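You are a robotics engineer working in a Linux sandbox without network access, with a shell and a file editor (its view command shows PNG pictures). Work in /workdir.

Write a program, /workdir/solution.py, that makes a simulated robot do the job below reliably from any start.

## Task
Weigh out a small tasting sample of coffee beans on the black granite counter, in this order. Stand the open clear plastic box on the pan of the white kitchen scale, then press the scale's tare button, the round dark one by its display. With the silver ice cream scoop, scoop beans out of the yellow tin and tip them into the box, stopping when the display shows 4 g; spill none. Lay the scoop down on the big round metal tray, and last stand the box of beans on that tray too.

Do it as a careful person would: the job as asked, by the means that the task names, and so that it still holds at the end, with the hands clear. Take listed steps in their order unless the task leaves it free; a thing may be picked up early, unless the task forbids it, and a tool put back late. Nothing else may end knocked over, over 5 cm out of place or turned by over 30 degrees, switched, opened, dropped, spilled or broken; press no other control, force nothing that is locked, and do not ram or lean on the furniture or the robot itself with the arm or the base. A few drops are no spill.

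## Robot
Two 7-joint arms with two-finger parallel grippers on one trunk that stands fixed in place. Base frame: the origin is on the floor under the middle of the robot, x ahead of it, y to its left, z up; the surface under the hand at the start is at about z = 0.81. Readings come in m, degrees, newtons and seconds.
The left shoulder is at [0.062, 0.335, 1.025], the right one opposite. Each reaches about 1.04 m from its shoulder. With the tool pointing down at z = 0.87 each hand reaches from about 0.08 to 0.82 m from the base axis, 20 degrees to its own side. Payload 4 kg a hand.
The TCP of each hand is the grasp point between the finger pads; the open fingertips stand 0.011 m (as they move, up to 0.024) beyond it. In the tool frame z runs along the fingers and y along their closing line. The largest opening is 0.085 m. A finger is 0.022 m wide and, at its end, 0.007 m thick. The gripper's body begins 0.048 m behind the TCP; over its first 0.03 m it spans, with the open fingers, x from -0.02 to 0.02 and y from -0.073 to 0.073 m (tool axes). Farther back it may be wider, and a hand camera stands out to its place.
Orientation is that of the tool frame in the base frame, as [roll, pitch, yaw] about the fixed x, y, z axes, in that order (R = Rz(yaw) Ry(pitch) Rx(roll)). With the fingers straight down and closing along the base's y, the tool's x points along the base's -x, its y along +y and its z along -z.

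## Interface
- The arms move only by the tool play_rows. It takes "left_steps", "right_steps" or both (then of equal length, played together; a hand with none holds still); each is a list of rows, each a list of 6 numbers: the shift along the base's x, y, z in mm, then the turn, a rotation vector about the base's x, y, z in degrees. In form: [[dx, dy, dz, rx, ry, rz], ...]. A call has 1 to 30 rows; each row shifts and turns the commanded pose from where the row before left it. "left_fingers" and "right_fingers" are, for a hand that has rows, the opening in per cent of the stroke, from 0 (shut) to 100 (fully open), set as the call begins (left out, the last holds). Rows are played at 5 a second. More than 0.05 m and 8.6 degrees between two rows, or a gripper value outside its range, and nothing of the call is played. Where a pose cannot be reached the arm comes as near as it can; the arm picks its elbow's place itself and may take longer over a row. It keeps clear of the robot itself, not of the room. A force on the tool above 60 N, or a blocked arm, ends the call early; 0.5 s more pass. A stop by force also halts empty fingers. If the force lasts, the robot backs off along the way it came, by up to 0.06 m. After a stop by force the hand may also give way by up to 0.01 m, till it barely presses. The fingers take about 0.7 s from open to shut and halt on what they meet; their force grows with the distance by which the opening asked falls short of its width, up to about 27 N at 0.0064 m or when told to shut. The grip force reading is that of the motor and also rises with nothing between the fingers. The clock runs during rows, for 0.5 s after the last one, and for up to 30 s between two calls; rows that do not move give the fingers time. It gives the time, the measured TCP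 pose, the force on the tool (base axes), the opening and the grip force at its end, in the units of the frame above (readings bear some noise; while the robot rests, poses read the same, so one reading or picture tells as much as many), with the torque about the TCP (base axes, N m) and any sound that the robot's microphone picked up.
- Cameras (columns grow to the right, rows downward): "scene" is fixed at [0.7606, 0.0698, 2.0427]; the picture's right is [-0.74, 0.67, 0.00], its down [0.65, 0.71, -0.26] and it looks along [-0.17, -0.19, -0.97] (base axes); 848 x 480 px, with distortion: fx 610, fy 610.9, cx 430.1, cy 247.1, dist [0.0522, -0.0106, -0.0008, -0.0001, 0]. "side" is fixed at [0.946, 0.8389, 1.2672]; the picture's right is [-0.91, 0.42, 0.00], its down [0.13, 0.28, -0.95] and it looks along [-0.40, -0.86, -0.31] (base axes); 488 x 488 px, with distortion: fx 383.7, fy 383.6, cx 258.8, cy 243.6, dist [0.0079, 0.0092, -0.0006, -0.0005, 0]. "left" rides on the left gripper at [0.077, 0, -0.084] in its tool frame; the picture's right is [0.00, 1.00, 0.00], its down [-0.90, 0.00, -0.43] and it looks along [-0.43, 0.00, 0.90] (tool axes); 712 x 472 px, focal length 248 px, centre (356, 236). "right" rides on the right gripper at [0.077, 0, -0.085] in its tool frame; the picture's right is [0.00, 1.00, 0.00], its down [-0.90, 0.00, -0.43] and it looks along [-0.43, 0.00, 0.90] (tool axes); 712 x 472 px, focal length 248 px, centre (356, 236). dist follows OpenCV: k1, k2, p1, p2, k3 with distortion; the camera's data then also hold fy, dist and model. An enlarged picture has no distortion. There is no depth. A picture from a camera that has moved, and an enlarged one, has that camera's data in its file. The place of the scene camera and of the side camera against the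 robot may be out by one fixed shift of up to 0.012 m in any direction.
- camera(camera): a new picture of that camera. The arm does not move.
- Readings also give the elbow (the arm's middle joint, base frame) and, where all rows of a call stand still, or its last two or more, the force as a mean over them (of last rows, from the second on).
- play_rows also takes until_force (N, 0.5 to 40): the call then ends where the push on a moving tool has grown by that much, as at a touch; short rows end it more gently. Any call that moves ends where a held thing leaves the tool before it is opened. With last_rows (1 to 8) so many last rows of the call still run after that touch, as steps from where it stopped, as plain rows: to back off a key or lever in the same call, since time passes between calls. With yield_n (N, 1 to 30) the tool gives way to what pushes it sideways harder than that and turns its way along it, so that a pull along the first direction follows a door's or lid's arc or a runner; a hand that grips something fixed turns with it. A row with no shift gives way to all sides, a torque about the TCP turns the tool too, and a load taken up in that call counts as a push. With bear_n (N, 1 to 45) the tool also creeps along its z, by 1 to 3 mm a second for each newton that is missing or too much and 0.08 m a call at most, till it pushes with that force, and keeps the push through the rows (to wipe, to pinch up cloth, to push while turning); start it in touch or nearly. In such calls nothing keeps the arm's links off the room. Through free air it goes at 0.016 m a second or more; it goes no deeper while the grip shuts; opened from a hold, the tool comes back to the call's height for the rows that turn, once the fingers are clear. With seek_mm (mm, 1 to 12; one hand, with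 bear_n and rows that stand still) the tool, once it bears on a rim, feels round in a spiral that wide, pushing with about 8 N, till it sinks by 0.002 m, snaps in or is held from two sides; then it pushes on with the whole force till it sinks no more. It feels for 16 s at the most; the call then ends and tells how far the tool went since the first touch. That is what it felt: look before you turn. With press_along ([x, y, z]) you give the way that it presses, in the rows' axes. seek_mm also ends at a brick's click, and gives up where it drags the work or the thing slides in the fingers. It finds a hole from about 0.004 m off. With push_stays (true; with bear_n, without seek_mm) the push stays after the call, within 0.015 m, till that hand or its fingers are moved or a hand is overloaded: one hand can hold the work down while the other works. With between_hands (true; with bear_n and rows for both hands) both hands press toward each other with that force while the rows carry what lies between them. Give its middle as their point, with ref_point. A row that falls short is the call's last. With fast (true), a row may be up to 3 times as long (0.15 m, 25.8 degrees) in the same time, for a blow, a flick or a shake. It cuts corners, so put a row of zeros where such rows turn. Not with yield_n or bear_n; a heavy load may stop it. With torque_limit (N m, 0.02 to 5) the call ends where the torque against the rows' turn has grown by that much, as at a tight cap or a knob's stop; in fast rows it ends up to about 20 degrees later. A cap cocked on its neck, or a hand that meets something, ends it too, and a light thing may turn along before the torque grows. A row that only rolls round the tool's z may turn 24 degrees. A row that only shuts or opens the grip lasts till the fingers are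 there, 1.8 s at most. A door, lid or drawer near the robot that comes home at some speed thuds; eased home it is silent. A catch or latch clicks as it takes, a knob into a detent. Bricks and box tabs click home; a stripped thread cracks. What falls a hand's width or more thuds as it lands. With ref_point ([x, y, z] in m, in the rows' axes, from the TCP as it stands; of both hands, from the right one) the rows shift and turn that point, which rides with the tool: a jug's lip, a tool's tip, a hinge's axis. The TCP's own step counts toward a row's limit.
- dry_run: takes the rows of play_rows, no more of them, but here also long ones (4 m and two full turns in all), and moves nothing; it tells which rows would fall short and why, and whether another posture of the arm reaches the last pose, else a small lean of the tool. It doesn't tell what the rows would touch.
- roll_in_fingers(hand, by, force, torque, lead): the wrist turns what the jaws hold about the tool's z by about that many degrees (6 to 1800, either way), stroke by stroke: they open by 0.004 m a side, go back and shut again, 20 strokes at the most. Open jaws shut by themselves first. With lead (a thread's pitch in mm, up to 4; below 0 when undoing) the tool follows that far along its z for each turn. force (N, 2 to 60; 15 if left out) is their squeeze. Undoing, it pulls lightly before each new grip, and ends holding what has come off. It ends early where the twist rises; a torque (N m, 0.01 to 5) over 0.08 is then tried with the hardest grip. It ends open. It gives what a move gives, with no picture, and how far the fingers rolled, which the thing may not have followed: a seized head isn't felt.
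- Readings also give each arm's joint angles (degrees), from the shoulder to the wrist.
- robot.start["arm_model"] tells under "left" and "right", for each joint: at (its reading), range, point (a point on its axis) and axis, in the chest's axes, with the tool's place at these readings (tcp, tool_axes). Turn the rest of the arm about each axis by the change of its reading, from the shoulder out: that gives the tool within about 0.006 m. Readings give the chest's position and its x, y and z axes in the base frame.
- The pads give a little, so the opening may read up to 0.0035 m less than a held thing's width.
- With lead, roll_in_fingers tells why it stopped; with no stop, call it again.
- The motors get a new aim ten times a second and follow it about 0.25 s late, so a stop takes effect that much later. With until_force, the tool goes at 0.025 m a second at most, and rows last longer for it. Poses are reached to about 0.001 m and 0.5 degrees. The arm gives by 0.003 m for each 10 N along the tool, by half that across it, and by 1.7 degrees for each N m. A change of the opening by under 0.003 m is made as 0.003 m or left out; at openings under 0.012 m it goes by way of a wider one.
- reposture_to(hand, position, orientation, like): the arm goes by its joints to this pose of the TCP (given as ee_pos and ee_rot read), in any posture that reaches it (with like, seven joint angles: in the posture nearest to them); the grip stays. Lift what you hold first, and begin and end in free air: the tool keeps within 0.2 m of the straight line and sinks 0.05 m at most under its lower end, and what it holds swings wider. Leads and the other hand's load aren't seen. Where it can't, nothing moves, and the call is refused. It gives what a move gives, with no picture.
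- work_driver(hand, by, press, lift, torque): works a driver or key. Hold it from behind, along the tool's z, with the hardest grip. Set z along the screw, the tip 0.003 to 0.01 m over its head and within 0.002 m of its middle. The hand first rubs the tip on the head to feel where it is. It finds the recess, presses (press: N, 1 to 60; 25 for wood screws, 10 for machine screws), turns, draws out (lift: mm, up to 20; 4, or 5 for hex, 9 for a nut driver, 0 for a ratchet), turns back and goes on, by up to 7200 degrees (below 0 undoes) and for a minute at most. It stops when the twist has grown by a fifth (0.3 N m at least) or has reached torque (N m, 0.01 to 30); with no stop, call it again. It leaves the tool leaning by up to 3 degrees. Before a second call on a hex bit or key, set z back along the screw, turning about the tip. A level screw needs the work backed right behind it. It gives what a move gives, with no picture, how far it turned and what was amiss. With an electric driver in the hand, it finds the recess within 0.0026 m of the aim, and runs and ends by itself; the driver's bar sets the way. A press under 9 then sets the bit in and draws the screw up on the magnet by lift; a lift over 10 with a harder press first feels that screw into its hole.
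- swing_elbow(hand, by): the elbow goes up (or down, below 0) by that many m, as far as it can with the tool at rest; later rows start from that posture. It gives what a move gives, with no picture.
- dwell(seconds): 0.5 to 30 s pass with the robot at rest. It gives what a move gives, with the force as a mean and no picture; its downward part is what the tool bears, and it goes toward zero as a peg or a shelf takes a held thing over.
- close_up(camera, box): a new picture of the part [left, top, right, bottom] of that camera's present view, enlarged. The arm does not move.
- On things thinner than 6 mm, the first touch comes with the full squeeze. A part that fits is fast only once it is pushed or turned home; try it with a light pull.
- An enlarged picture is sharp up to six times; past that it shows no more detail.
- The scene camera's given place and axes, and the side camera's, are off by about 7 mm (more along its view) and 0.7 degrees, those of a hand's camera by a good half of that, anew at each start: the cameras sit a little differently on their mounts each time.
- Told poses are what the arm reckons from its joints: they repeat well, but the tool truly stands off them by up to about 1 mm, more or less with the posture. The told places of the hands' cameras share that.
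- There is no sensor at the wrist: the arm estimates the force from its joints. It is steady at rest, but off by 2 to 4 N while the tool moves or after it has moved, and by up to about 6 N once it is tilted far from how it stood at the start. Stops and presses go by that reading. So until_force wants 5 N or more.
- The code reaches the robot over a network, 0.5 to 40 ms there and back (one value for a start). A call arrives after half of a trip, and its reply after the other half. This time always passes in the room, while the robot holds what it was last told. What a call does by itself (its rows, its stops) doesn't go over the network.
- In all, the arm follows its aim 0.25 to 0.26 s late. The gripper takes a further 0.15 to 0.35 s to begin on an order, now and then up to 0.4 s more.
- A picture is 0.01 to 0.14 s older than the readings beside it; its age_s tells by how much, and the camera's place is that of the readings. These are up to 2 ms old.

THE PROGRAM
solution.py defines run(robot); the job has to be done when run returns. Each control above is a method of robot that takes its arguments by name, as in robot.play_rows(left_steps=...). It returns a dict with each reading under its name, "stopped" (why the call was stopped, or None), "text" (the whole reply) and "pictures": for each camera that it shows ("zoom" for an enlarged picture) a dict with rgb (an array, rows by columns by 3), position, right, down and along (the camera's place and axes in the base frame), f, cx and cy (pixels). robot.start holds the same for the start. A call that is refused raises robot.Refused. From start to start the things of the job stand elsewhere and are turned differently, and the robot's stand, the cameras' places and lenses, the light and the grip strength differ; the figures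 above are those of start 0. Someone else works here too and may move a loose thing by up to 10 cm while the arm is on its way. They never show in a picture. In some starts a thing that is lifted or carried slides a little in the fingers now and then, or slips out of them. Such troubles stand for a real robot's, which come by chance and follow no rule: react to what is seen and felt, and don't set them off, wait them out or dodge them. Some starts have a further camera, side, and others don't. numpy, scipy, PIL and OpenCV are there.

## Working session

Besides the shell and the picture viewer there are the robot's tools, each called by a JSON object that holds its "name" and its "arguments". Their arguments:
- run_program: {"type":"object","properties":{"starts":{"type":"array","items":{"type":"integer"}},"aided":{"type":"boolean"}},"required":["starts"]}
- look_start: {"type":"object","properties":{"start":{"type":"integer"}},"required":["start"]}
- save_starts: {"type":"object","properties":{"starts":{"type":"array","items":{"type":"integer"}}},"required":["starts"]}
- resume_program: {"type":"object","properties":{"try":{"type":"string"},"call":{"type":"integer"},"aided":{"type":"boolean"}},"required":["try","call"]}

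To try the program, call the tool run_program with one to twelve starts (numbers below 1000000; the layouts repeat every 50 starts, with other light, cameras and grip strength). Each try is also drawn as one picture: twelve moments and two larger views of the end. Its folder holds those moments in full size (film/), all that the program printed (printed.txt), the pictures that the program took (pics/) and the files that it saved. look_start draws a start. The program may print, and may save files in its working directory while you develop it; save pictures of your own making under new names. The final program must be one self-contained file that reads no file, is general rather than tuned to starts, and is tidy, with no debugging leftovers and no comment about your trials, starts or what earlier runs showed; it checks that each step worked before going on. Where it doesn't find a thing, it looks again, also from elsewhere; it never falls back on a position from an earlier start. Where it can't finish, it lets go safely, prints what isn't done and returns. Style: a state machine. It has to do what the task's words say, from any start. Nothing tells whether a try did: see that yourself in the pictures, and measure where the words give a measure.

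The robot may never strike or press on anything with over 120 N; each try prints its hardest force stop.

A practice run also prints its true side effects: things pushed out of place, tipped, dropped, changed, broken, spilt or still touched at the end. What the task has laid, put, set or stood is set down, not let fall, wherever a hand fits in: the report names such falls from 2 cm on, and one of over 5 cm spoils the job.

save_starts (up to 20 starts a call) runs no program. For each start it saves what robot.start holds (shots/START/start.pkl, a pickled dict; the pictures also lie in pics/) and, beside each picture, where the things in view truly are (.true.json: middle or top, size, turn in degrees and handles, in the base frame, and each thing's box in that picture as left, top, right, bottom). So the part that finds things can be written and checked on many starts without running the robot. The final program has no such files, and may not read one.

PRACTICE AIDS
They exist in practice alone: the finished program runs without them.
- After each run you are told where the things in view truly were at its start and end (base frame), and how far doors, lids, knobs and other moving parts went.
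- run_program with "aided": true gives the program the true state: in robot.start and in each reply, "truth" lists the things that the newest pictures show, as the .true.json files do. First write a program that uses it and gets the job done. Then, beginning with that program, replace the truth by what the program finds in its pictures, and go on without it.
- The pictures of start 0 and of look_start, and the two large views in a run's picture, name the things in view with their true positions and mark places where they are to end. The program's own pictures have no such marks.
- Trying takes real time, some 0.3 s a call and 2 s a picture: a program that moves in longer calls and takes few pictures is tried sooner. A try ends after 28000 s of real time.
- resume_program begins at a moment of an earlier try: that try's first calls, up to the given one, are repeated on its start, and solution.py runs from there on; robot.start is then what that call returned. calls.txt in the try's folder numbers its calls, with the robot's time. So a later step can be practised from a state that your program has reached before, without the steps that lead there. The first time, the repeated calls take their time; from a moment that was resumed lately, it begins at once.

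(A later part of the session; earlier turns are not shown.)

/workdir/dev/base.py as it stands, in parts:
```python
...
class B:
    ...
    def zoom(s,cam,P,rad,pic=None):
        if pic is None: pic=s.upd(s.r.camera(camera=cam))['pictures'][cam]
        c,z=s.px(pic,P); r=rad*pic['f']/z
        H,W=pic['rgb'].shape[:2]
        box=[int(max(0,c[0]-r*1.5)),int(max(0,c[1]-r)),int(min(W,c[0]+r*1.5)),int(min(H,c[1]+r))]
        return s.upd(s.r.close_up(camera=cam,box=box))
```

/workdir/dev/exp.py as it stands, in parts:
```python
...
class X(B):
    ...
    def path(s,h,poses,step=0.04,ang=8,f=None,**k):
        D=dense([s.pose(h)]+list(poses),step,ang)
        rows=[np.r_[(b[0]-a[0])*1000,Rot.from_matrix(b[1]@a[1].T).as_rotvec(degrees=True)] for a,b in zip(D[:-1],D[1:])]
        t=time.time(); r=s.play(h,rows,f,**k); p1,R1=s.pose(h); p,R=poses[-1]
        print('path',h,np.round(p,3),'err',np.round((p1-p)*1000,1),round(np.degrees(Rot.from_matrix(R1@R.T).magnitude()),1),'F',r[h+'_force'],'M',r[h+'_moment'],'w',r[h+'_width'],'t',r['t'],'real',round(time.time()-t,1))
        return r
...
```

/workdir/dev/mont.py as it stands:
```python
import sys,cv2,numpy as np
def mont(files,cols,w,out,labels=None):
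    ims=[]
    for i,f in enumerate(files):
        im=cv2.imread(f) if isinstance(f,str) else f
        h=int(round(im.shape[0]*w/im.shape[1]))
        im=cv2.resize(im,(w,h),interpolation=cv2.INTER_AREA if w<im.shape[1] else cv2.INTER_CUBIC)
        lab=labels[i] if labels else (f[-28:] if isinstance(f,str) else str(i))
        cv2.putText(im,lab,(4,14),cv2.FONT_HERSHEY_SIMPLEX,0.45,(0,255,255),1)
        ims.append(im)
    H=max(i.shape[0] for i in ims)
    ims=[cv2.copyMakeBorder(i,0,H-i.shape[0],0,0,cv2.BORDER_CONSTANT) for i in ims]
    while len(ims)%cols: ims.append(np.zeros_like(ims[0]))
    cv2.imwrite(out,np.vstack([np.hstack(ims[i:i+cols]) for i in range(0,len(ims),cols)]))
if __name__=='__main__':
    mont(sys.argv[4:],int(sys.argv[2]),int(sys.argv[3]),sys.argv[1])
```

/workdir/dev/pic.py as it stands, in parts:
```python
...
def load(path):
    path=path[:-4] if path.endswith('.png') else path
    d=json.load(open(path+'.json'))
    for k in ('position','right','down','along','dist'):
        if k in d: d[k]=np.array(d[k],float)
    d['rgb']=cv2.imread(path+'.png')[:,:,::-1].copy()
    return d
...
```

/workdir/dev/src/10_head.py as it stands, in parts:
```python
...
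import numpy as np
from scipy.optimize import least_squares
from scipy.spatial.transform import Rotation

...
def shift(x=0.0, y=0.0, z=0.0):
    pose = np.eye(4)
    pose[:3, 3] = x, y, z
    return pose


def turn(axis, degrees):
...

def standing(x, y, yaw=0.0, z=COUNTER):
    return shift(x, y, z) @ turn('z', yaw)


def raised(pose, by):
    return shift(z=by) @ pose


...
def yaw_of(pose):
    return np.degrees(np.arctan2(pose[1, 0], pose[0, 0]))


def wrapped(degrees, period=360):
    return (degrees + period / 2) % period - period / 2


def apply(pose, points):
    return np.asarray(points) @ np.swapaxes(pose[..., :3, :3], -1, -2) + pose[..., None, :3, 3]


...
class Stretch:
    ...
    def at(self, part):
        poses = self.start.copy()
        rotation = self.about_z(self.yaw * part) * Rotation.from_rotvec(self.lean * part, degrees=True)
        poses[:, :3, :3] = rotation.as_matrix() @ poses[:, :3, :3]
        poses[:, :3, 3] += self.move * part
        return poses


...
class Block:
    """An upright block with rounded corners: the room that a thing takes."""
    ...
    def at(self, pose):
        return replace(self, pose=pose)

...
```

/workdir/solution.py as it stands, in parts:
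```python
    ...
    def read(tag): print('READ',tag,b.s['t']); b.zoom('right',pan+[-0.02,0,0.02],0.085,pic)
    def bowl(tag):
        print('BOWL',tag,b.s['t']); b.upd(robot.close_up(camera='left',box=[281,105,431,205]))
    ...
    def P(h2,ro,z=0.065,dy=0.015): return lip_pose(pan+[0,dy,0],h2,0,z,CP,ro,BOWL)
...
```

View /tmp/m.png

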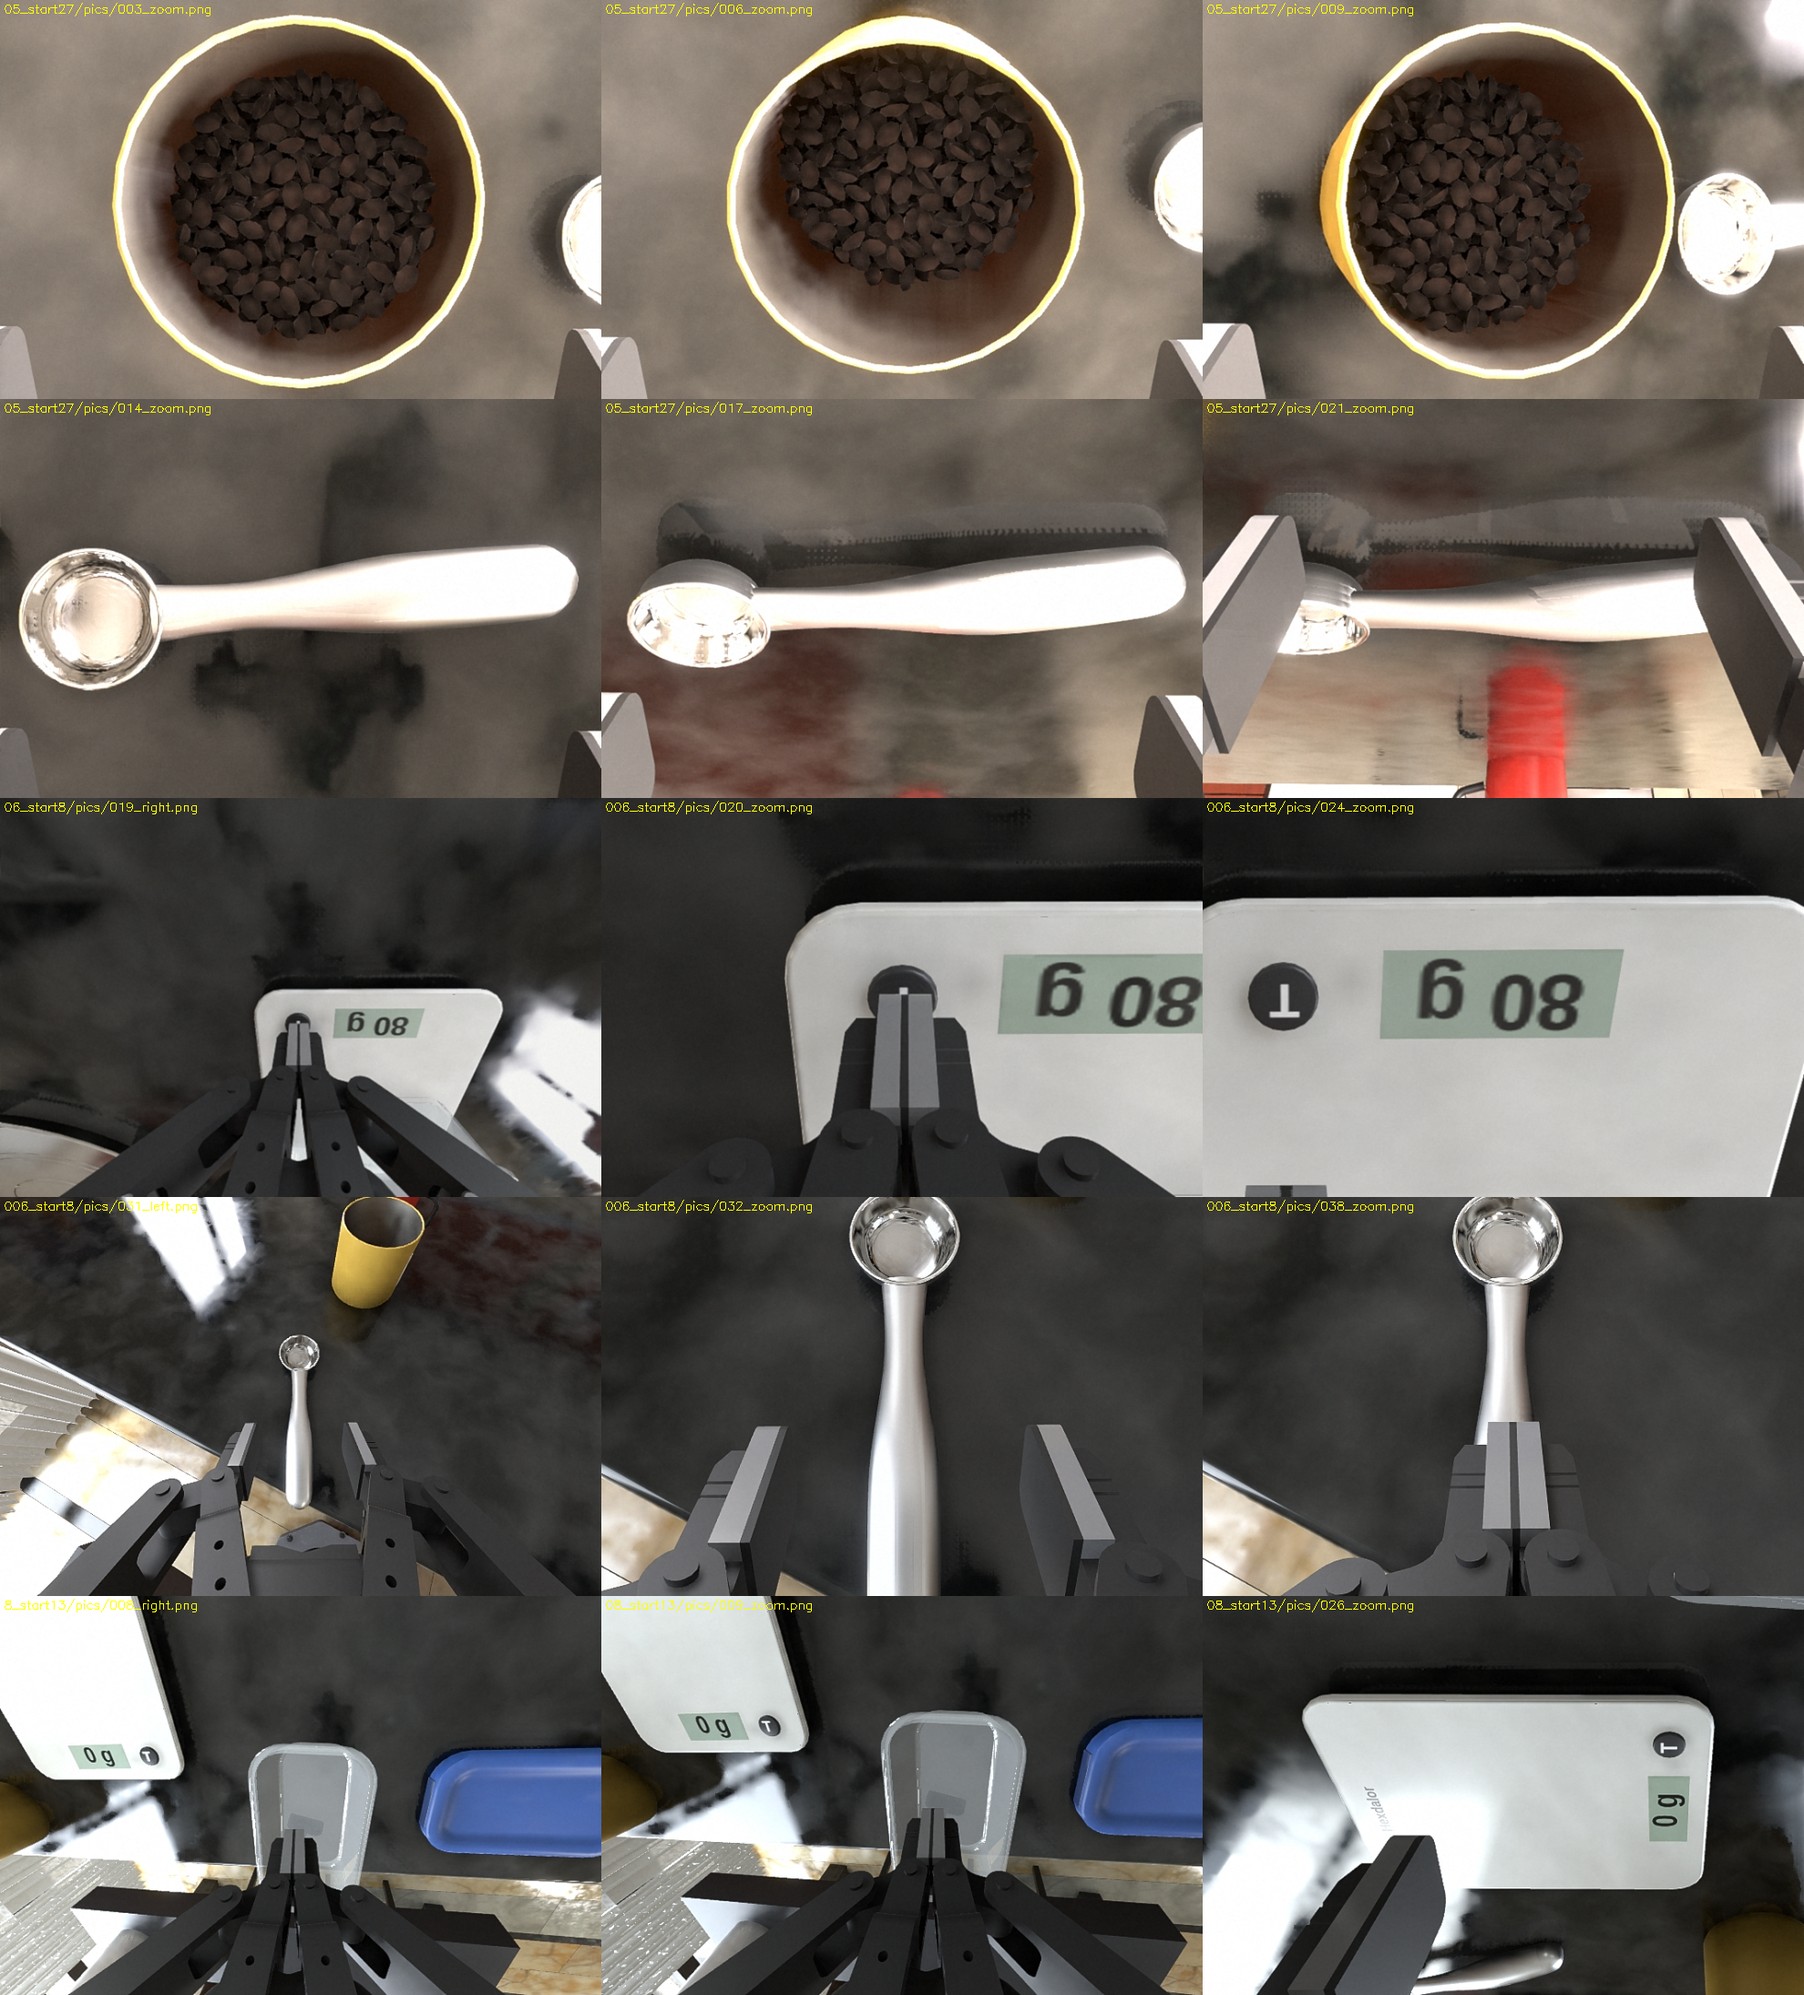

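```bash
cd /workdir/dev; python - <<'E'
import re
p='src/10_head.py'; s=open(p).read()
s=s.replace("""def standing(x, y""","""DOWN = turn('x', 180)


def standing(x, y""",1)
s=s.replace("from scipy.optimize import least_squares\n","from scipy.ndimage import gaussian_filter1d\nfrom scipy.optimize import least_squares\n")
open(p,'w').write(s)
E
cat > src/20_things.py <<'E'

# ------------------------------------------------------------------------------------------ things

@dataclass(frozen=True)
class Outline:
    """A level line on a thing.  Along its normals a colour channel drops, or, on a ridge, peaks."""
    points: np.ndarray
    normals: np.ndarray
    channel: str
    ridge: bool = False


@dataclass(eq=False)
class Thing:
    name: str
    shape: Block
    period: int  # The turn after which it looks the same; 0 if it is round.
    outlines: list
    widths: tuple = None  # Least and greatest opening of fingers that hold it.
    opening: int = None  # Per cent, for fingers that reach for it.
    pose: np.ndarray = None

    @property
    def block(self):
        return self.shape.at(self.pose)

    @property
    def place(self):
        return self.pose[:3, 3]


def disc(radius, height, pose=None):
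    return Block(2 * radius, 2 * radius, radius, height, pose)


def top_edge(block, channel, ridge=False, spacing=0.005):
    points, normals = block.outline(spacing)
    points = np.c_[points, np.full(len(points), block.height)]
    return Outline(points if block.pose is None else apply(block.pose, points), np.c_[normals, 0 * normals[:, 0]], channel, ridge)


def handle_sides():
    along = np.tile(np.arange(-0.085, 0.046, 0.005), 2)
    side = np.repeat([1, -1], len(along) // 2)
    radius = np.interp(along, [-0.085, -0.03, 0, 0.02, 0.05], [0.0115, 0.012, 0.009, 0.0075, 0.009])
    return Outline(np.c_[along, side * radius, np.full(len(along), 0.014)], np.outer(side, [0, 1, 0]), 'grey')


# The scale's x runs from its display to its pan, the scoop's from its handle to its bowl.
SCALE = Block(0.22, 0.17, 0.02, 0.018)
DISPLAY = Block(0.024, 0.06, 0.001, 0.018, shift(-0.086))
BUTTON = disc(0.009, 0.021, shift(-0.086, -0.055))
PAN = shift(0.018, 0, 0.018)
BOX = Block(0.162, 0.09, 0.025, 0.061)
TIN = disc(0.045, 0.085)
TRAY = disc(0.19, 0.018)
TRAY_FLOOR, TRAY_FLOOR_RADIUS = 0.007, 0.165
SCOOP = Block(0.192, 0.048, 0.02, 0.026)
BOWL, LIP = shift(0.072, 0, 0.021), shift(0.0963, 0, 0.021)
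BOWL_RIM = top_edge(disc(0.0243, 0.021, shift(0.072)), 'grey', spacing=0.003)
LID = Block(0.17, 0.098, 0.028, 0.017)
MUG = disc(0.04, 0.075)


def things_of_the_job():
    tin_rim = disc(0.0443, TIN.height)
    return [
        Thing('scale', SCALE, 360, [top_edge(SCALE, 'grey', spacing=0.008), top_edge(DISPLAY, 'green'),
                                    top_edge(BUTTON, 'dark', spacing=0.003)]),
        Thing('tray', TRAY, 0, [top_edge(TRAY, 'grey', spacing=0.012)]),
        Thing('box', BOX, 180, [top_edge(BOX, 'grey')], (0.002, 0.014), 40),
        Thing('tin', TIN, 0, [top_edge(tin_rim, 'bright', True), top_edge(tin_rim, 'yellow', True)], (0.0012, 0.012), 35),
        Thing('scoop', SCOOP, 360, [handle_sides(), BOWL_RIM], (0.015, 0.032), 60),
        Thing('lid', LID, 180, [top_edge(LID, 'blue')]),
        Thing('mug', disc(0.07, MUG.height), 0, [top_edge(MUG, 'red')])]

E
cat > src/30_sight.py <<'E'

# ------------------------------------------------------------------------------------------- sight

CHANNELS = {
    'bright': lambda rgb: rgb.mean(-1),
    'dark': lambda rgb: -rgb.mean(-1),
    'grey': lambda rgb: 2 * rgb.min(-1) - rgb.max(-1),
    'yellow': lambda rgb: rgb[..., :2].min(-1) - rgb[..., 2],
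    'green': lambda rgb: 4 * (rgb[..., 1] - rgb[..., 0]),
    'blue': lambda rgb: rgb[..., 2] - rgb[..., :2].max(-1),
    'red': lambda rgb: rgb[..., 0] - rgb[..., 1:].max(-1) - np.abs(rgb[..., 1] - rgb[..., 2])}


class Picture:
    """A picture with its camera.  The camera's frame has x to the right, y down and z along the view."""

    def __init__(self, data, on_hand=False, mount_error=np.eye(4)):
        self.rgb = np.asarray(data['rgb'], np.float32)
        self.told_pose = shift(*data['position'])
        self.told_pose[:3, :3] = Rotation.from_matrix(np.transpose([data['right'], data['down'], data['along']])).as_matrix()
        self.pose = self.told_pose @ mount_error
        self.focal = np.array([data['f'], data.get('fy', data['f'])])
        self.centre = np.array([data['cx'], data['cy']])
        self.distortion = data.get('dist')
        self.on_hand = on_hand

    def rays(self, points):
        """Sideways offsets at unit depth, and depths."""
        local = (points - self.pose[:3, 3]) @ self.pose[:3, :3]
        depth = np.maximum(local[..., 2:], 0.001)
        return local[..., :2] / depth, depth[..., 0]

    def pixels(self, points):
        rays = self.rays(points)[0].clip(-3, 3)
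        if self.distortion is not None:
            k1, k2, p1, p2, k3 = self.distortion
            x, y, square = rays[..., 0], rays[..., 1], (rays ** 2).sum(-1).clip(0, 2)
            rays = rays * (1 + square * (k1 + square * (k2 + square * k3)))[..., None] + np.stack(
                [2 * p1 * x * y + p2 * (square + 2 * x * x), 2 * p2 * x * y + p1 * (square + 2 * y * y)], -1)
        return self.centre + self.focal * rays

    def shows(self, points):
        """Whether the points lie in the picture and clear of the camera's own gripper."""
        pixels = self.pixels(points)
        inside = ((pixels > 3) & (pixels < np.array(self.rgb.shape[1::-1]) - 4)).all(-1)
        return inside & clear_of_gripper(self.rays(points)[0]) if self.on_hand else inside

    def colours(self, points):
        pixels = self.pixels(points).astype(np.float32)
        return cv2.remap(self.rgb, pixels, None, cv2.INTER_LINEAR, borderMode=cv2.BORDER_REPLICATE)

    def from_above(self, frame, half_cells, step):
        """The plane of the frame, with rows along its x and columns along its y, and which cells are in view."""
        def grid(finer):
            x, y = (step * ((np.arange((2 * half + 1) * finer) + 0.5) / finer - half - 0.5) for half in half_cells)
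            return frame[:3, 3] + x[:, None, None] * frame[:3, 0] + y[None, :, None] * frame[:3, 1]
        finer = int(np.clip(np.ceil(step * self.focal[0] / np.linalg.norm(frame[:3, 3] - self.pose[:3, 3]) / 1.5), 1, 3))
        shown = self.shows(grid(1))
        return cv2.resize(self.colours(grid(finer)), shown.shape[::-1], interpolation=cv2.INTER_AREA), shown


def clear_of_gripper(rays):
    return rays[..., 1] < 0.17 + 0.4 * np.maximum(np.abs(rays[..., 0]) - 0.35, 0)


def search(picture, thing, frame, reach, yaws, step=0.003):
    """The pose within reach (x, y) of the frame where the thing's outlines match best, and how well, up to 1."""
    size = int(np.hypot(thing.shape.length, thing.shape.width) / 2 / step) + 3
    cells = np.ceil(np.array(reach) / step).astype(int)
    scores, in_view = np.zeros((2, len(yaws), *(2 * cells + 1)), np.float32)
    for outline in thing.outlines:
        rgb, shown = picture.from_above(raised(frame, outline.points[0, 2]), cells + size, step)
        channel = cv2.GaussianBlur(CHANNELS[outline.channel](rgb), (0, 0), 0.9)
        slope = np.dstack(np.gradient(channel)) / (cv2.GaussianBlur(rgb.mean(-1), (0, 0), 1.5) + 20)[..., None]
        slope *= (shown / np.sqrt((slope ** 2).sum(-1) + 0.06 ** 2))[..., None]
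        points, normals, weight = outline.points, outline.normals, 1.0
        if outline.ridge:
            normals, weight = np.r_[normals, -normals], 0.5
            points = np.r_[points, points] + 1.1 * step * normals
        for index, yaw in enumerate(yaws):
            pattern = np.zeros((2 * size + 1, 2 * size + 1, 3), np.float32)
            rows, columns = (np.round(apply(turn('z', yaw), points)[:, :2] / step).astype(int) + size).T
            np.add.at(pattern, (rows, columns), weight * (apply(turn('z', yaw), -normals) + [0, 0, 1]))
            scores[index] += cv2.matchTemplate(slope, pattern[..., :2].copy(), cv2.TM_CCORR)
            in_view[index] += cv2.matchTemplate(shown.astype(np.float32), pattern[..., 2].copy(), cv2.TM_CCORR)
    total = sum(len(outline.points) for outline in thing.outlines)
    scores /= np.maximum(in_view, 0.4 * total) * 0.8 + 0.2 * total
    index, *cell = np.unravel_index(scores.argmax(), scores.shape)
    return frame @ shift(*(cell - cells) * step) @ turn('z', yaws[index]), float(scores.max())


@dataclass
class Marks:
    """Points of a thing's outlines, each with the line in a picture on which it was seen."""
    picture: Picture
    points: np.ndarray
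    rays: np.ndarray
    normals: np.ndarray
    sought: int

    def misses(self, pose):
        rays, depth = self.picture.rays(apply(pose, self.points))
        return ((rays - self.rays) * self.normals).sum(-1) * depth


def find_marks(picture, outlines, pose, reach, faintest):
    """Looks across the outlines, as far as reach to either side, for the edges that belong to them."""
    found, sought = [], 0
    for outline in outlines:
        points, normals = apply(pose, outline.points), outline.normals @ pose[:3, :3].T
        tangents = np.cross(pose[:3, 2], normals)
        pixel = np.median(picture.rays(points)[1]) / picture.focal[0]
        blur = max(0.8 * pixel, reach / 8, 0.0005 * outline.ridge)
        step = blur / 2
        offsets = step * np.arange(-int(reach / step) - 6, int(reach / step) + 7)
        across = points[:, None] + offsets[:, None] * normals[:, None]
        rgb = np.mean([picture.colours(across + part * tangents[:, None]) for part in (-0.001, 0, 0.001)], 0)
        profile = CHANNELS[outline.channel](rgb) / (rgb.mean((1, 2))[:, None] + 20)
        strength = -gaussian_filter1d(profile, 2, order=1 + outline.ridge, mode='nearest') * (10 if outline.ridge else 5)
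        peaks = (strength > np.roll(strength, 1, 1)) & (strength >= np.roll(strength, -1, 1)) & (np.abs(offsets) <= reach)
        best = (peaks * np.sqrt(strength.clip(0)) * (1 - 0.5 * (offsets / reach) ** 2)).argmax(1).clip(1, len(offsets) - 2)
        before, peak, after = (strength[np.arange(len(best)), best + side] for side in (-1, 0, 1))
        offset = offsets[best] + step * ((after - before) / (2 * (2 * peak - before - after) + 1e-9)).clip(-1, 1)
        spots = points + offset[:, None] * normals
        rays = picture.rays(spots)[0]
        square = (picture.rays(spots + 0.001 * tangents)[0] - rays)[:, ::-1] * [1, -1]
        shown = picture.shows(points)
        sought += shown.sum()
        row = np.c_[outline.points, rays, square / (np.linalg.norm(square, axis=1, keepdims=True) + 1e-12)]
        found.append(row[shown & (peak > faintest) & (best > 1)])
    return Marks(picture, *np.split(np.concatenate(found), [3, 5], axis=1), sought)


def robust_solution(misses, leeway, tolerance):
    """The values, each expected within its leeway, that leave the most misses under the tolerance."""
    def residuals(scaled):
        miss = misses(scaled * leeway) / tolerance
        return np.r_[np.sign(miss) * np.sqrt(np.log1p(miss ** 2)), scaled]
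    return least_squares(residuals, np.zeros(len(leeway)), max_nfev=25).x * leeway


def fit(picture, outlines, pose_of, leeway, reaches=(0.007, 0.004, 0.003), faintest=0.12):
    """Fits the pose_of(values) to the picture; gives it, the share of the outlines in view that agree, and the marks."""
    values = np.zeros(len(leeway))
    for reach in reaches:
        marks = find_marks(picture, outlines, pose_of(values), reach, faintest)
        values += robust_solution(lambda change: marks.misses(pose_of(values + change)), np.array(leeway), reach / 4)
    pose = pose_of(values)
    tolerance = max(0.0015, np.linalg.norm(pose[:3, 3] - picture.pose[:3, 3]) / picture.focal[0])
    total = sum(len(outline.points) for outline in outlines)
    return pose, (np.abs(marks.misses(pose)) < tolerance).sum() / max(marks.sought, 0.35 * total), marks


def fit_standing(picture, thing, guess, **options):
    return fit(picture, thing.outlines, lambda values: guess @ standing(*values, z=0),
               [0.01, 0.01, 5 if thing.period else 1e-6], **options)

E
cat > build.py <<'E'
import glob,sys
def build():
    return '\n'.join(open(f).read().rstrip('\n').lstrip('\n')+'\n\n' for f in sorted(glob.glob('/workdir/dev/src/*.py'))).rstrip('\n')+'\n'
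if __name__=='__main__':
    open(sys.argv[1] if len(sys.argv)>1 else '/workdir/dev/prog.py','w').write(build())
E
cat > t_scene.py <<'E'
import sys,pickle,json,time,glob
from prog import *
np.set_printoptions(suppress=True,precision=1,linewidth=170)
NAMES={'scale':'kitchen scale','tray':'serving tray','box':'food box','tin':'coffee bean tin','scoop':'ice cream scoop','lid':'lid','mug':'enamel mug'}
def truth(s):
    T={}
    for f in glob.glob(f'/workdir/shots/{s}/pics/*.true.json'):
        for t in json.load(open(f))['things']: T[t['name']]=t
    return T
if __name__=='__main__':
  for s in map(int,sys.argv[1:]):
    st=pickle.load(open(f'/workdir/shots/{s}/start.pkl','rb')); T=truth(s); pic=Picture(st['pictures']['scene']); t0=time.time(); out=''
    for th in things_of_the_job():
        p,sc=search(pic,th,standing(0.68,0),(0.4,0.85),np.arange(0,th.period or 1,6),0.004)
        p,q,m=fit_standing(pic,th,p)
        t=T.get(NAMES[th.name])
        e=1000*np.linalg.norm(p[:2,3]-t['centre'][:2]) if t else -1
        dy=wrapped(yaw_of(p)-t['yaw']-(90 if th.name=='scale' else 0),th.period) if t and th.period else 0
        out+='%s %.2f %.2f %3.0f %3.0f|'%(th.name,sc,q,e,dy)
    print('%2d'%s,out,'%.1f'%(time.time()-t0))
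E
python build.py; python t_scene.py $(seq 0 29)
```

```text
 0 scale 0.93 0.97  17   0|tray 0.79 0.67  16   0|box 0.96 0.91  17  -0|tin 0.84 1.00  17   0|scoop 0.86 0.92  16  -0|lid 0.94 0.90  21  -1|mug 0.68 0.56  -1   0| 3.5
 1 scale 0.88 0.79   5   1|tray 0.93 0.65   4   0|box 0.89 0.99   4   0|tin 0.82 0.89   6   0|scoop 0.88 0.96  10   0|lid 0.93 0.66   4   0|mug 0.83 0.87  -1   0| 3.6
 2 scale 0.91 0.94  25  -0|tray 0.90 0.91  32   0|box 0.93 0.88  27   0|tin 0.67 0.81  23   0|scoop 0.85 0.94  22  -2|lid 0.82 0.89  34  -2|mug 0.92 0.94  -1   0| 3.2
 3 scale 0.91 0.90  12   1|tray 0.91 0.75  16   0|box 0.88 0.98   7   1|tin 0.82 0.92  13   0|scoop 0.88 0.93  14   1|lid 0.93 0.88  12  -1|mug 0.92 0.87  -1   0| 3.4
 4 scale 0.93 0.99  14  -0|tray 0.64 0.55  20   0|box 0.92 0.83  16  -1|tin 0.72 0.97  13   0|scoop 0.86 0.88  17   1|lid 0.92 0.83  16  -3|mug 0.81 0.71  -1   0| 3.1
 5 scale 0.89 0.86  12   0|tray 0.67 0.51   5   0|box 0.96 1.00  11  -1|tin 0.57 0.65  12   0|scoop 0.86 0.90  13  -0|lid 0.93 0.74  11  -0|mug 0.71 0.42  -1   0| 3.1
 6 scale 0.93 0.81  17   1|tray 0.52 0.53  10   0|box 0.93 0.78  17   1|tin 0.43 0.68  20   0|scoop 0.86 0.94  17   0|lid 0.94 0.55  13   0|mug 0.69 0.42  -1   0| 3.4
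 7 scale 0.93 0.83  17  -0|tray 0.52 0.41  14   0|box 0.76 0.55  17  -0|tin 0.72 0.90  21   0|scoop 0.86 0.90  21   0|lid 0.95 1.00  14   0|mug 0.81 0.62  -1   0| 3.3
 8 scale 0.94 0.77   1  -1|tray 0.54 0.48  11   0|box 0.94 0.67   4  -1|tin 0.80 0.99   7   0|scoop 0.86 0.92   8  -1|lid 0.89 0.56   7  -0|mug 0.77 0.50 119   0| 3.4
 9 scale 0.90 0.90   8   0|tray 0.92 0.54   4   0|box 0.95 0.97  10   0|tin 0.81 0.99   7   0|scoop 0.85 0.92   8   0|lid 0.87 0.88  12  -1|mug 0.81 0.48  -1   0| 3.1
10 scale 0.90 0.88  18  -0|tray 0.70 0.71  10   0|box 0.93 0.95  18  -1|tin 0.77 0.91  19   0|scoop 0.67 0.25 416 -98|lid 0.92 0.71  20  -4|mug 0.82 0.62 149   0| 3.4
11 scale 0.91 0.93   9  -0|tray 0.73 0.55  13   0|box 0.95 0.73   9  -0|tin 0.90 0.98  10   0|scoop 0.86 0.93  10   0|lid 0.93 0.91   5  -1|mug 0.84 0.75  -1   0| 3.0
12 scale 0.92 0.98  16   0|tray 0.53 0.52  24   0|box 0.92 0.72  19  -0|tin 0.80 0.96  13   0|scoop 0.66 0.33 127 -81|lid 0.73 0.49  20  -6|mug 0.70 0.93  -1   0| 3.1
13 scale 0.71 0.74  11  -0|tray 0.52 0.47   7   0|box 0.96 1.00   9  -0|tin 0.73 0.91  12   0|scoop 0.85 0.93  12  -0|lid 0.36 0.14  59  69|mug 0.79 0.69  -1   0| 3.1
14 scale 0.89 0.78  13   1|tray 0.52 0.47   8   0|box 0.82 0.54  13   1|tin 0.58 0.78  15   0|scoop 0.82 0.71  21   2|lid 0.87 0.67  11  -3|mug 0.75 0.65  -1   0| 3.0
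15 scale 0.92 0.97   3   0|tray 0.68 0.55   6   0|box 0.88 0.90   3  -0|tin 0.77 0.98   4   0|scoop 0.85 0.92   5  -0|lid 0.90 0.72   2   0|mug 0.76 0.65  -1   0| 3.2
16 scale 0.90 0.90  11   0|tray 0.75 0.58  15   0|box 0.87 0.98  11   0|tin 0.64 0.94  12   0|scoop 0.90 0.97  13   0|lid 0.92 0.56   9  -0|mug 0.92 0.79  -1   0| 3.8
17 scale 0.90 0.89   1  -0|tray 0.73 0.57   6   0|box 0.93 0.75   2  -0|tin 0.73 0.96   1   0|scoop 0.89 0.92   4   0|lid 0.94 0.93   1  -2|mug 0.81 0.83  -1   0| 3.4
18 scale 0.91 0.95   6  -0|tray 0.72 0.73   3   0|box 0.95 0.99   5  -1|tin 0.71 0.98   7   0|scoop 0.71 0.44  27  -0|lid 0.92 0.72   8  -3|mug 0.78 0.50  -1   0| 3.6
19 scale 0.90 0.90  11  -0|tray 0.90 0.67  16   0|box 0.95 1.00  10   0|tin 0.87 0.96  11   0|scoop 0.88 0.94  11   0|lid 0.95 1.00  -1   0|mug 0.83 0.98  -1   0| 3.5
20 scale 0.92 0.94   8   0|tray 0.67 0.56   2   0|box 0.95 0.97   6  -0|tin 0.86 0.99   9   0|scoop 0.86 0.92  11  -1|lid 0.92 0.57   7   0|mug 0.81 0.48  -1   0| 3.6
21 scale 0.91 0.99  12   0|tray 0.89 0.59  11   0|box 0.97 1.00  13   0|tin 0.87 0.98   8   0|scoop 0.87 0.93   8  -0|lid 0.95 1.00  18  -0|mug 0.82 1.00  -1   0| 3.1
22 scale 0.92 0.97  10   0|tray 0.67 0.69  16   0|box 0.90 0.95  11  -0|tin 0.79 0.97  10   0|scoop 0.89 0.95   7   0|lid 0.90 0.58  11   0|mug 0.78 0.74  -1   0| 3.4
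23 scale 0.91 0.81  11   1|tray 0.71 0.66   9   0|box 0.93 0.95   8   1|tin 0.62 0.87  15   0|scoop 0.86 0.94  12   0|lid 0.93 0.57   6  -3|mug 0.80 0.52  -1   0| 3.4
24 scale 0.92 0.95   7  -1|tray 0.69 0.68  16   0|box 0.94 0.98  10  -0|tin 0.75 0.92   6   0|scoop 0.88 0.92   9  -0|lid 0.92 0.68  13  -1|mug 0.85 0.62  -1   0| 3.3
25 scale 0.90 0.93  13   1|tray 0.59 0.57  13   0|box 0.96 0.67  13   1|tin 0.54 0.68   8   0|scoop 0.86 0.71  14  -1|lid 0.93 0.74  18   1|mug 0.77 0.69  -1   0| 3.0
26 scale 0.91 0.96  18   0|tray 0.83 0.67  21   0|box 0.96 1.00  18   1|tin 0.76 0.97  19   0|scoop 0.87 0.90  23   1|lid 0.86 0.88  15  -1|mug 0.81 0.69  -1   0| 3.0
27 scale 0.90 0.94   6  -0|tray 0.66 0.59   1   0|box 0.95 1.00   6   0|tin 0.64 0.81   6   0|scoop 0.88 0.92   5   1|lid 0.92 1.00   8  -1|mug 0.76 0.69  -1   0| 3.1
28 scale 0.84 0.88  11   1|tray 0.81 0.62  10   0|box 0.92 0.97  15   0|tin 0.91 0.91   8   0|scoop 0.90 0.95  13   1|lid 0.92 0.57  15   1|mug 0.80 0.54 198   0| 3.4
29 scale 0.90 0.89  12   0|tray 0.56 0.54  14   0|box 0.88 0.92  12   0|tin 0.79 0.92  12   0|scoop 0.85 0.90  10   1|lid 0.91 0.56  17  -1|mug 0.84 0.96  -1   0| 3.4
```

```bash
cd /workdir/dev; cat > /tmp/a.py <<'E'
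import sys; sys.path.insert(0,'/workdir/dev')
from t_scene import *
import pic as P
ims=[]
for s in (0,4,6,7,8,12,13,14,25,29):
    st=pickle.load(open(f'/workdir/shots/{s}/start.pkl','rb')); T=truth(s); pic=Picture(st['pictures']['scene'])
    th=things_of_the_job()[1]
    p,sc=search(pic,th,standing(0.68,0),(0.4,0.85),[0],0.004); p,q,m=fit_standing(pic,th,p)
    a=np.linspace(0,2*np.pi,90); r=np.arange(0.16,0.205,0.003)
    pts=p[:3,3]+np.stack([r[:,None]*np.cos(a),r[:,None]*np.sin(a),0.018+0*r[:,None]*a],-1)
    print(s,np.median(pic.colours(pts).mean(-1),1).round())
    ims.append(pic.from_above(raised(p,0.018),(150,150),0.0015)[0][...,::-1].astype(np.uint8))
from mont import mont
mont(ims,5,300,'/tmp/m.png')
E
python /tmp/a.py
```

```text
0 [124. 120. 120. 125. 124. 125. 127. 134. 140. 147. 134. 103.  37.  32.  34.]
4 [135. 133. 130. 126. 131. 134. 136. 138. 142. 169. 135. 110.  65.  47.  45.]
6 [133. 132. 131. 133. 133. 133. 142. 141. 134. 141. 110.  94.  84.  47.  43.]
7 [118. 117. 115. 107. 107. 109. 113. 121. 134. 147. 143. 133.  85.  42.  42.]
8 [133. 129. 130. 131. 135. 138. 139. 134. 120. 136. 117. 100.  84.  54.  44.]
12 [115. 112. 112. 114. 111. 114. 114. 114. 121. 133. 132. 106.  79.  36.  35.]
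13 [113. 109. 106. 106. 105. 103. 103. 104. 117. 131. 127. 117.  75.  36.  33.]
14 [110. 111. 109. 107. 110. 112. 112. 111. 121. 115.  98.  78.  73.  43.  39.]
25 [130. 132. 130. 124. 128. 131. 134. 139. 153. 155. 143. 112.  74.  49.  48.]
29 [122. 122. 123. 121. 126. 124. 125. 125. 128. 136. 131. 106.  85.  41.  39.]
```

View /tmp/m.png

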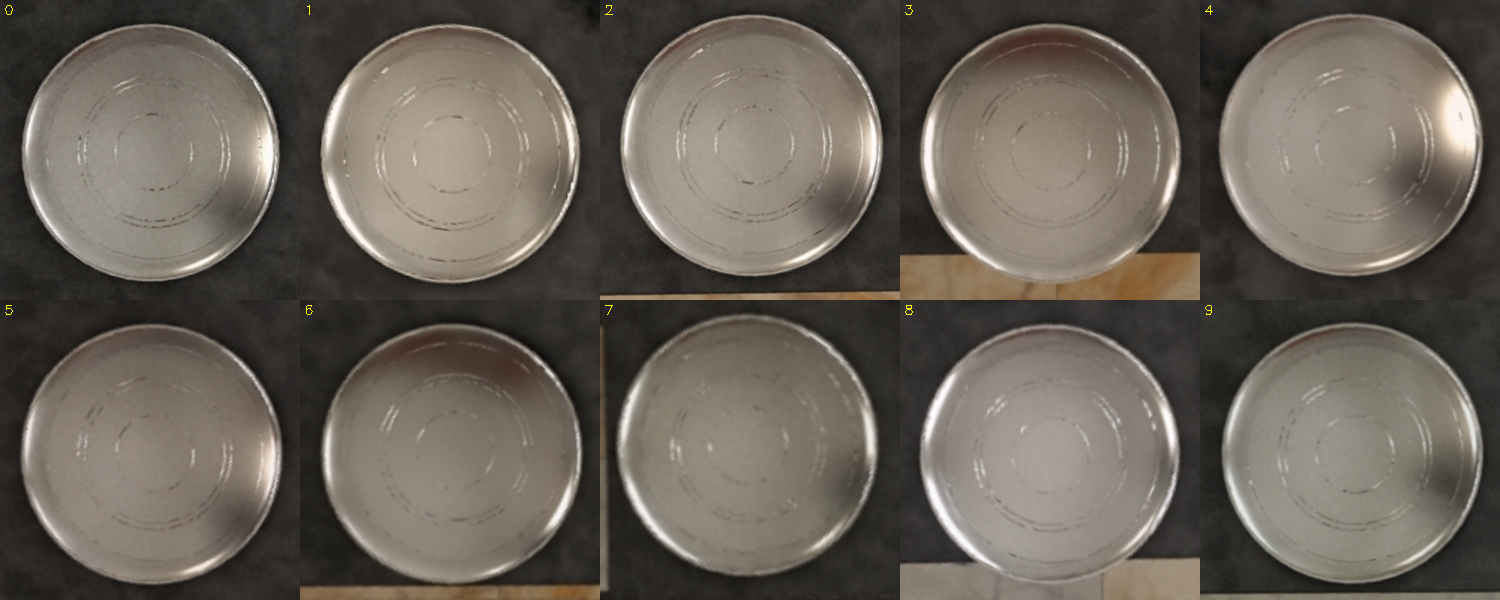

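View /tmp/m.png

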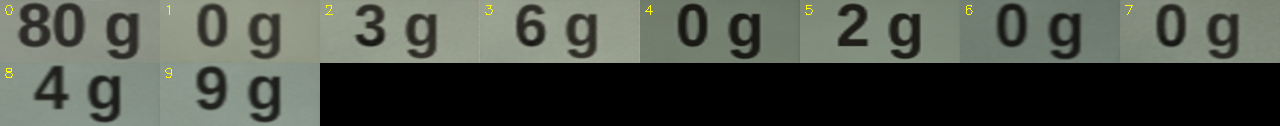

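```bash
cd /workdir/dev; cat > /tmp/a.py <<'E'
import sys; sys.path.insert(0,'/workdir/dev')
from t_scene import *
import pic as P
for run in sorted(glob.glob('/workdir/runs/01[23]*')):
    s=int(run.split('start')[-1])%50; t=truth(s)['kitchen scale']; pose=standing(*t['centre'][:2],t['yaw']+90)
    fs=sorted(glob.glob(run+'/pics/*zoom.png')); o=[]
    for f in fs[::6]:
        pic=Picture(P.load(f))
        if not pic.shows(apply(pose@DISPLAY.pose,[[0,0,0.018]])).all(): continue
        r=[]
        for ch in ('green','dark'):
            th=Thing('d',SCALE,360,[top_edge(DISPLAY,ch,spacing=0.003)])
            p,q,m=fit_standing(pic,th,pose,reaches=(0.008,0.003)); r.append(round(float(q),2))
        o.append(tuple(r))
    print(run[-12:],len(fs),o[:10])
E
python /tmp/a.py
```

```text
012_start113 19 [(0.59, 0.61), (0.52, 0.55), (0.57, 0.61), (0.57, 0.62)]
/012_start13 25 [(0.57, 0.54), (0.57, 0.54), (0.57, 0.54), (0.55, 0.57), (0.55, 0.59)]
012_start163 25 [(0.96, 0.98), (0.96, 0.96), (0.98, 0.95), (0.96, 0.96), (0.95, 0.95)]
/012_start63 16 [(0.96, 0.93), (0.84, 0.96)]
013_start213 61 []
013_start263 61 []
013_start313 61 []
013_start363 61 []
```

```bash
cd /workdir/dev; sed -i "s/top_edge(DISPLAY, 'green')/top_edge(DISPLAY, 'dark')/" src/20_things.py; sed -i "/'green': lambda/d" src/30_sight.py; python build.py; cat > t_digits.py <<'E'
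import sys; sys.path.insert(0,'/workdir/dev')
from t_scene import *
import pic as P, os
def displays(run):
    s=int(run.split('start')[-1])%50; t=truth(s)['kitchen scale']; pose=standing(*t['centre'][:2],t['yaw']+90)@DISPLAY.pose
    th=Thing('d',DISPLAY,360,[top_edge(DISPLAY.at(None),'dark',spacing=0.003)])
    for f in sorted(glob.glob(run+'/pics/*zoom.png')):
        pic=Picture(P.load(f))
        if not pic.shows(apply(pose,[[0,0,0.018]])).all(): continue
        g,sc=search(pic,th,pose,(0.02,0.02),[0],0.0015)
        p,q,m=fit_standing(pic,th,g,reaches=(0.003,0.002))
        if q>0.8: yield f,pic,p
        else: print(f,sc,q,1000*(g-pose)[:2,3])
if __name__=='__main__':
    out=[]
    for run in sys.argv[1:]:
        for f,pic,p in displays(run):
            rgb=pic.from_above(p@shift(0,0,0.018)@turn('z',180),(44,112),0.00025)[0]
            out.append((f,rgb))
    pickle.dump(out,open('/tmp/disp.pkl','wb')); print(len(out))
E
python t_digits.py ../runs/00[678]* ../runs/011* ../runs/012* | tail -20; python - <<'E'
import pickle,sys,numpy as np
sys.path.insert(0,'/workdir/dev')
from mont import mont
D=pickle.load(open('/tmp/disp.pkl','rb')); keep=[]; last=None
for f,im in D:
    g=im.mean(-1); g=g/np.percentile(g,80)
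    if last is None or (np.abs(g-last)>0.35).mean()>0.012: keep.append((f,im))
    last=g
print(len(keep))
pickle.dump(keep,open('/tmp/disp2.pkl','wb'))
mont([im[...,::-1].astype(np.uint8).copy() for f,im in keep],6,224,'/tmp/m.png')
E
```

```text
../runs/011_start13/pics/042_zoom.png 0.7261232137680054 0.7678571428571429 [ 9.  -1.5]
../runs/011_start13/pics/054_zoom.png 0.5897721648216248 0.5178571428571429 [-12.   9.]
../runs/012_start113/pics/032_zoom.png 0.4712580144405365 0.6785714285714286 [-4.5  7.5]
../runs/012_start13/pics/037_zoom.png 0.4188462197780609 0.19642857142857142 [-4.5  3. ]
../runs/012_start163/pics/035_zoom.png 0.3671681582927704 0.39285714285714285 [ 6. 15.]
48
19
```

View /tmp/m.png

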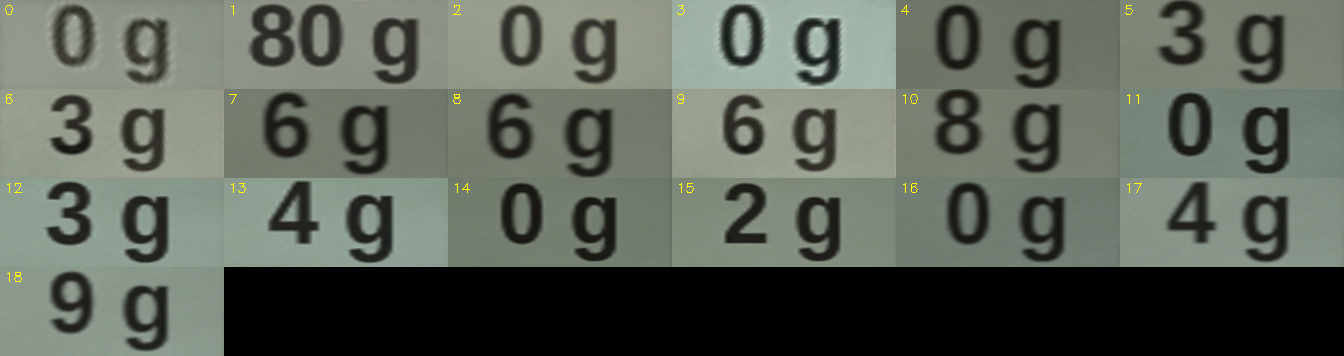

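```bash
cd /workdir/dev; cat > /tmp/a.py <<'E'
import sys; sys.path.insert(0,'/workdir/dev')
from t_scene import *
import pic as P
def moved(v):
    T=shift(*v[:3]); T[:3,:3]=Rotation.from_rotvec(v[3:6],degrees=True).as_matrix(); return T
th=things_of_the_job()[0]
def go(f,s,hand=True):
    t=truth(s)['kitchen scale']; pose=standing(*t['centre'][:2],t['yaw']+90)
    pic=Picture(P.load(f),hand)
    if pic.shows(apply(pose,th.outlines[0].points)).mean()<0.7: return
    g,sc=search(pic,th,pose,(0.03,0.03),[0],0.005)
    p,q,m=fit(pic,th.outlines,lambda v:g@moved(v),[0.01,0.01,0.015,1,1,2],(0.015,0.008,0.003,0.002))
    f0=pic.focal.copy()
    def mis(v):
        pic.pose=pic.told_pose@moved(v); return m.misses(pose)
    v=np.zeros(6)
    for tol in (0.005,0.001,0.0004): v+=robust_solution(lambda c:mis(v+c),np.array([0.005,0.005,0.01,.5,.5,.5]),tol)
    print(f[-32:],'%.2f %.2f'%(sc,q),1000*v[:3],v[3:].round(2),'rms %.2f'%(1000*np.median(np.abs(mis(v)))),'dist %.2f'%np.linalg.norm(pic.pose[:3,3]-pose[:3,3]))
for s in range(0,30,2):
    for c in ('left','right'): go(f'/workdir/shots/{s}/pics/000_{c}.png',s)
for r in sorted(glob.glob('/workdir/runs/0*start*3')):
    for f in sorted(glob.glob(r+'/pics/*right.png')+glob.glob(r+'/pics/*left.png')): go(f,int(r.split('start')[-1])%50)
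E
python /tmp/a.py
```

```text
orkdir/shots/2/pics/000_left.png 0.85 0.92 [1.6 3.1 6.6] [ 0.2 -1.   0.2] rms 0.24 dist 0.42
rkdir/shots/4/pics/000_right.png 0.89 0.96 [ 6.2 -3.5  1.7] [-0.2 -0.1  0.1] rms 0.40 dist 0.54
orkdir/shots/6/pics/000_left.png 0.86 0.96 [2.1 0.8 0.6] [ 0.5 -0.2 -0.4] rms 0.29 dist 0.48
rkdir/shots/6/pics/000_right.png 0.85 0.94 [-4.   2.9 22.5] [ 0.3  1.2 -0.2] rms 0.18 dist 0.52
orkdir/shots/8/pics/000_left.png 0.91 0.91 [-5.1  1.8 -5.1] [0.3 1.4 0.5] rms 0.12 dist 0.42
rkdir/shots/10/pics/000_left.png 0.85 0.96 [-2.1  6.2  7.8] [-0.2  0.  -0.1] rms 0.27 dist 0.40
kdir/shots/10/pics/000_right.png 0.83 0.91 [-4.9  2.2 25.3] [0.6 1.8 0.1] rms 0.35 dist 0.52
kdir/shots/12/pics/000_right.png 0.79 0.82 [ 5.5  2.1 -7.4] [-0.8 -0.7  0.2] rms 0.35 dist 0.54
kdir/shots/14/pics/000_right.png 0.88 0.93 [ 9.5 -5.2  3.6] [-0.6 -0.6 -0.2] rms 0.30 dist 0.48
rkdir/shots/16/pics/000_left.png 0.85 0.98 [4.4 4.6 6.6] [ 0.3 -0.8 -0.6] rms 0.32 dist 0.52
kdir/shots/18/pics/000_right.png 0.78 0.79 [-2.1  2.8 11. ] [-0.   0.1  0.5] rms 0.19 dist 0.54
rkdir/shots/20/pics/000_left.png 0.86 0.97 [-4.6 -3.9  7.7] [-0.1  0.7 -0.3] rms 0.33 dist 0.49
kdir/shots/20/pics/000_right.png 0.87 0.90 [ 7.9 -3.8 -4.8] [-0.6 -0.3 -0.7] rms 0.48 dist 0.56
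rkdir/shots/22/pics/000_left.png 0.88 0.92 [-4.5 -1.3 -1.6] [-0.4  0.7  0. ] rms 0.29 dist 0.51
kdir/shots/22/pics/000_right.png 0.85 0.83 [ 9.7 -2.8  4.6] [-0.9 -0.8  0.1] rms 0.30 dist 0.51
kdir/shots/24/pics/000_right.png 0.86 0.93 [11.6 -2.8 -0.5] [-0.8 -0.5  0.2] rms 0.36 dist 0.57
kdir/shots/26/pics/000_right.png 0.71 0.77 [ 7.8  0.4 27.8] [0.6 2.1 0. ] rms 0.21 dist 0.47
rkdir/shots/28/pics/000_left.png 0.89 0.94 [-5.4  2.4  1.6] [-0.1  1.   0.1] rms 0.18 dist 0.42
kdir/shots/28/pics/000_right.png 0.85 0.99 [-2.5 -0.5  7.3] [ 0.2  0.7 -0.1] rms 0.33 dist 0.48
ns/011_start13/pics/066_left.png 0.86 0.74 [-2.1 -0.2 -1.1] [ 0.2  0.2 -0.1] rms 0.25 dist 0.36
ns/011_start13/pics/070_left.png 0.80 0.85 [-4.2 -2.5  0. ] [-0.1  0.4  0.1] rms 0.11 dist 0.37
/012_start163/pics/000_right.png 0.66 0.77 [11.4  0.4 18.1] [ 0.1  1.6 -0.1] rms 0.21 dist 0.51
/013_start213/pics/014_right.png 0.85 0.96 [ 4.9  3.6 -4. ] [-0.3 -1.  -0.8] rms 0.18 dist 0.30
/013_start263/pics/014_right.png 0.86 0.97 [0.7 7.3 0.8] [ 0.4 -0.8 -0.5] rms 0.23 dist 0.30
/013_start313/pics/000_right.png 0.69 0.73 [ 1.4  5.1 25.5] [0.6 1.8 0.1] rms 0.28 dist 0.50
/013_start313/pics/014_right.png 0.88 0.99 [-1.8  6.9 -2.7] [ 0.6 -0.6 -0.2] rms 0.19 dist 0.30
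/013_start363/pics/014_right.png 0.82 0.99 [  5.6   3.  -10. ] [ 0.1 -0.9 -1.2] rms 0.17 dist 0.31
```

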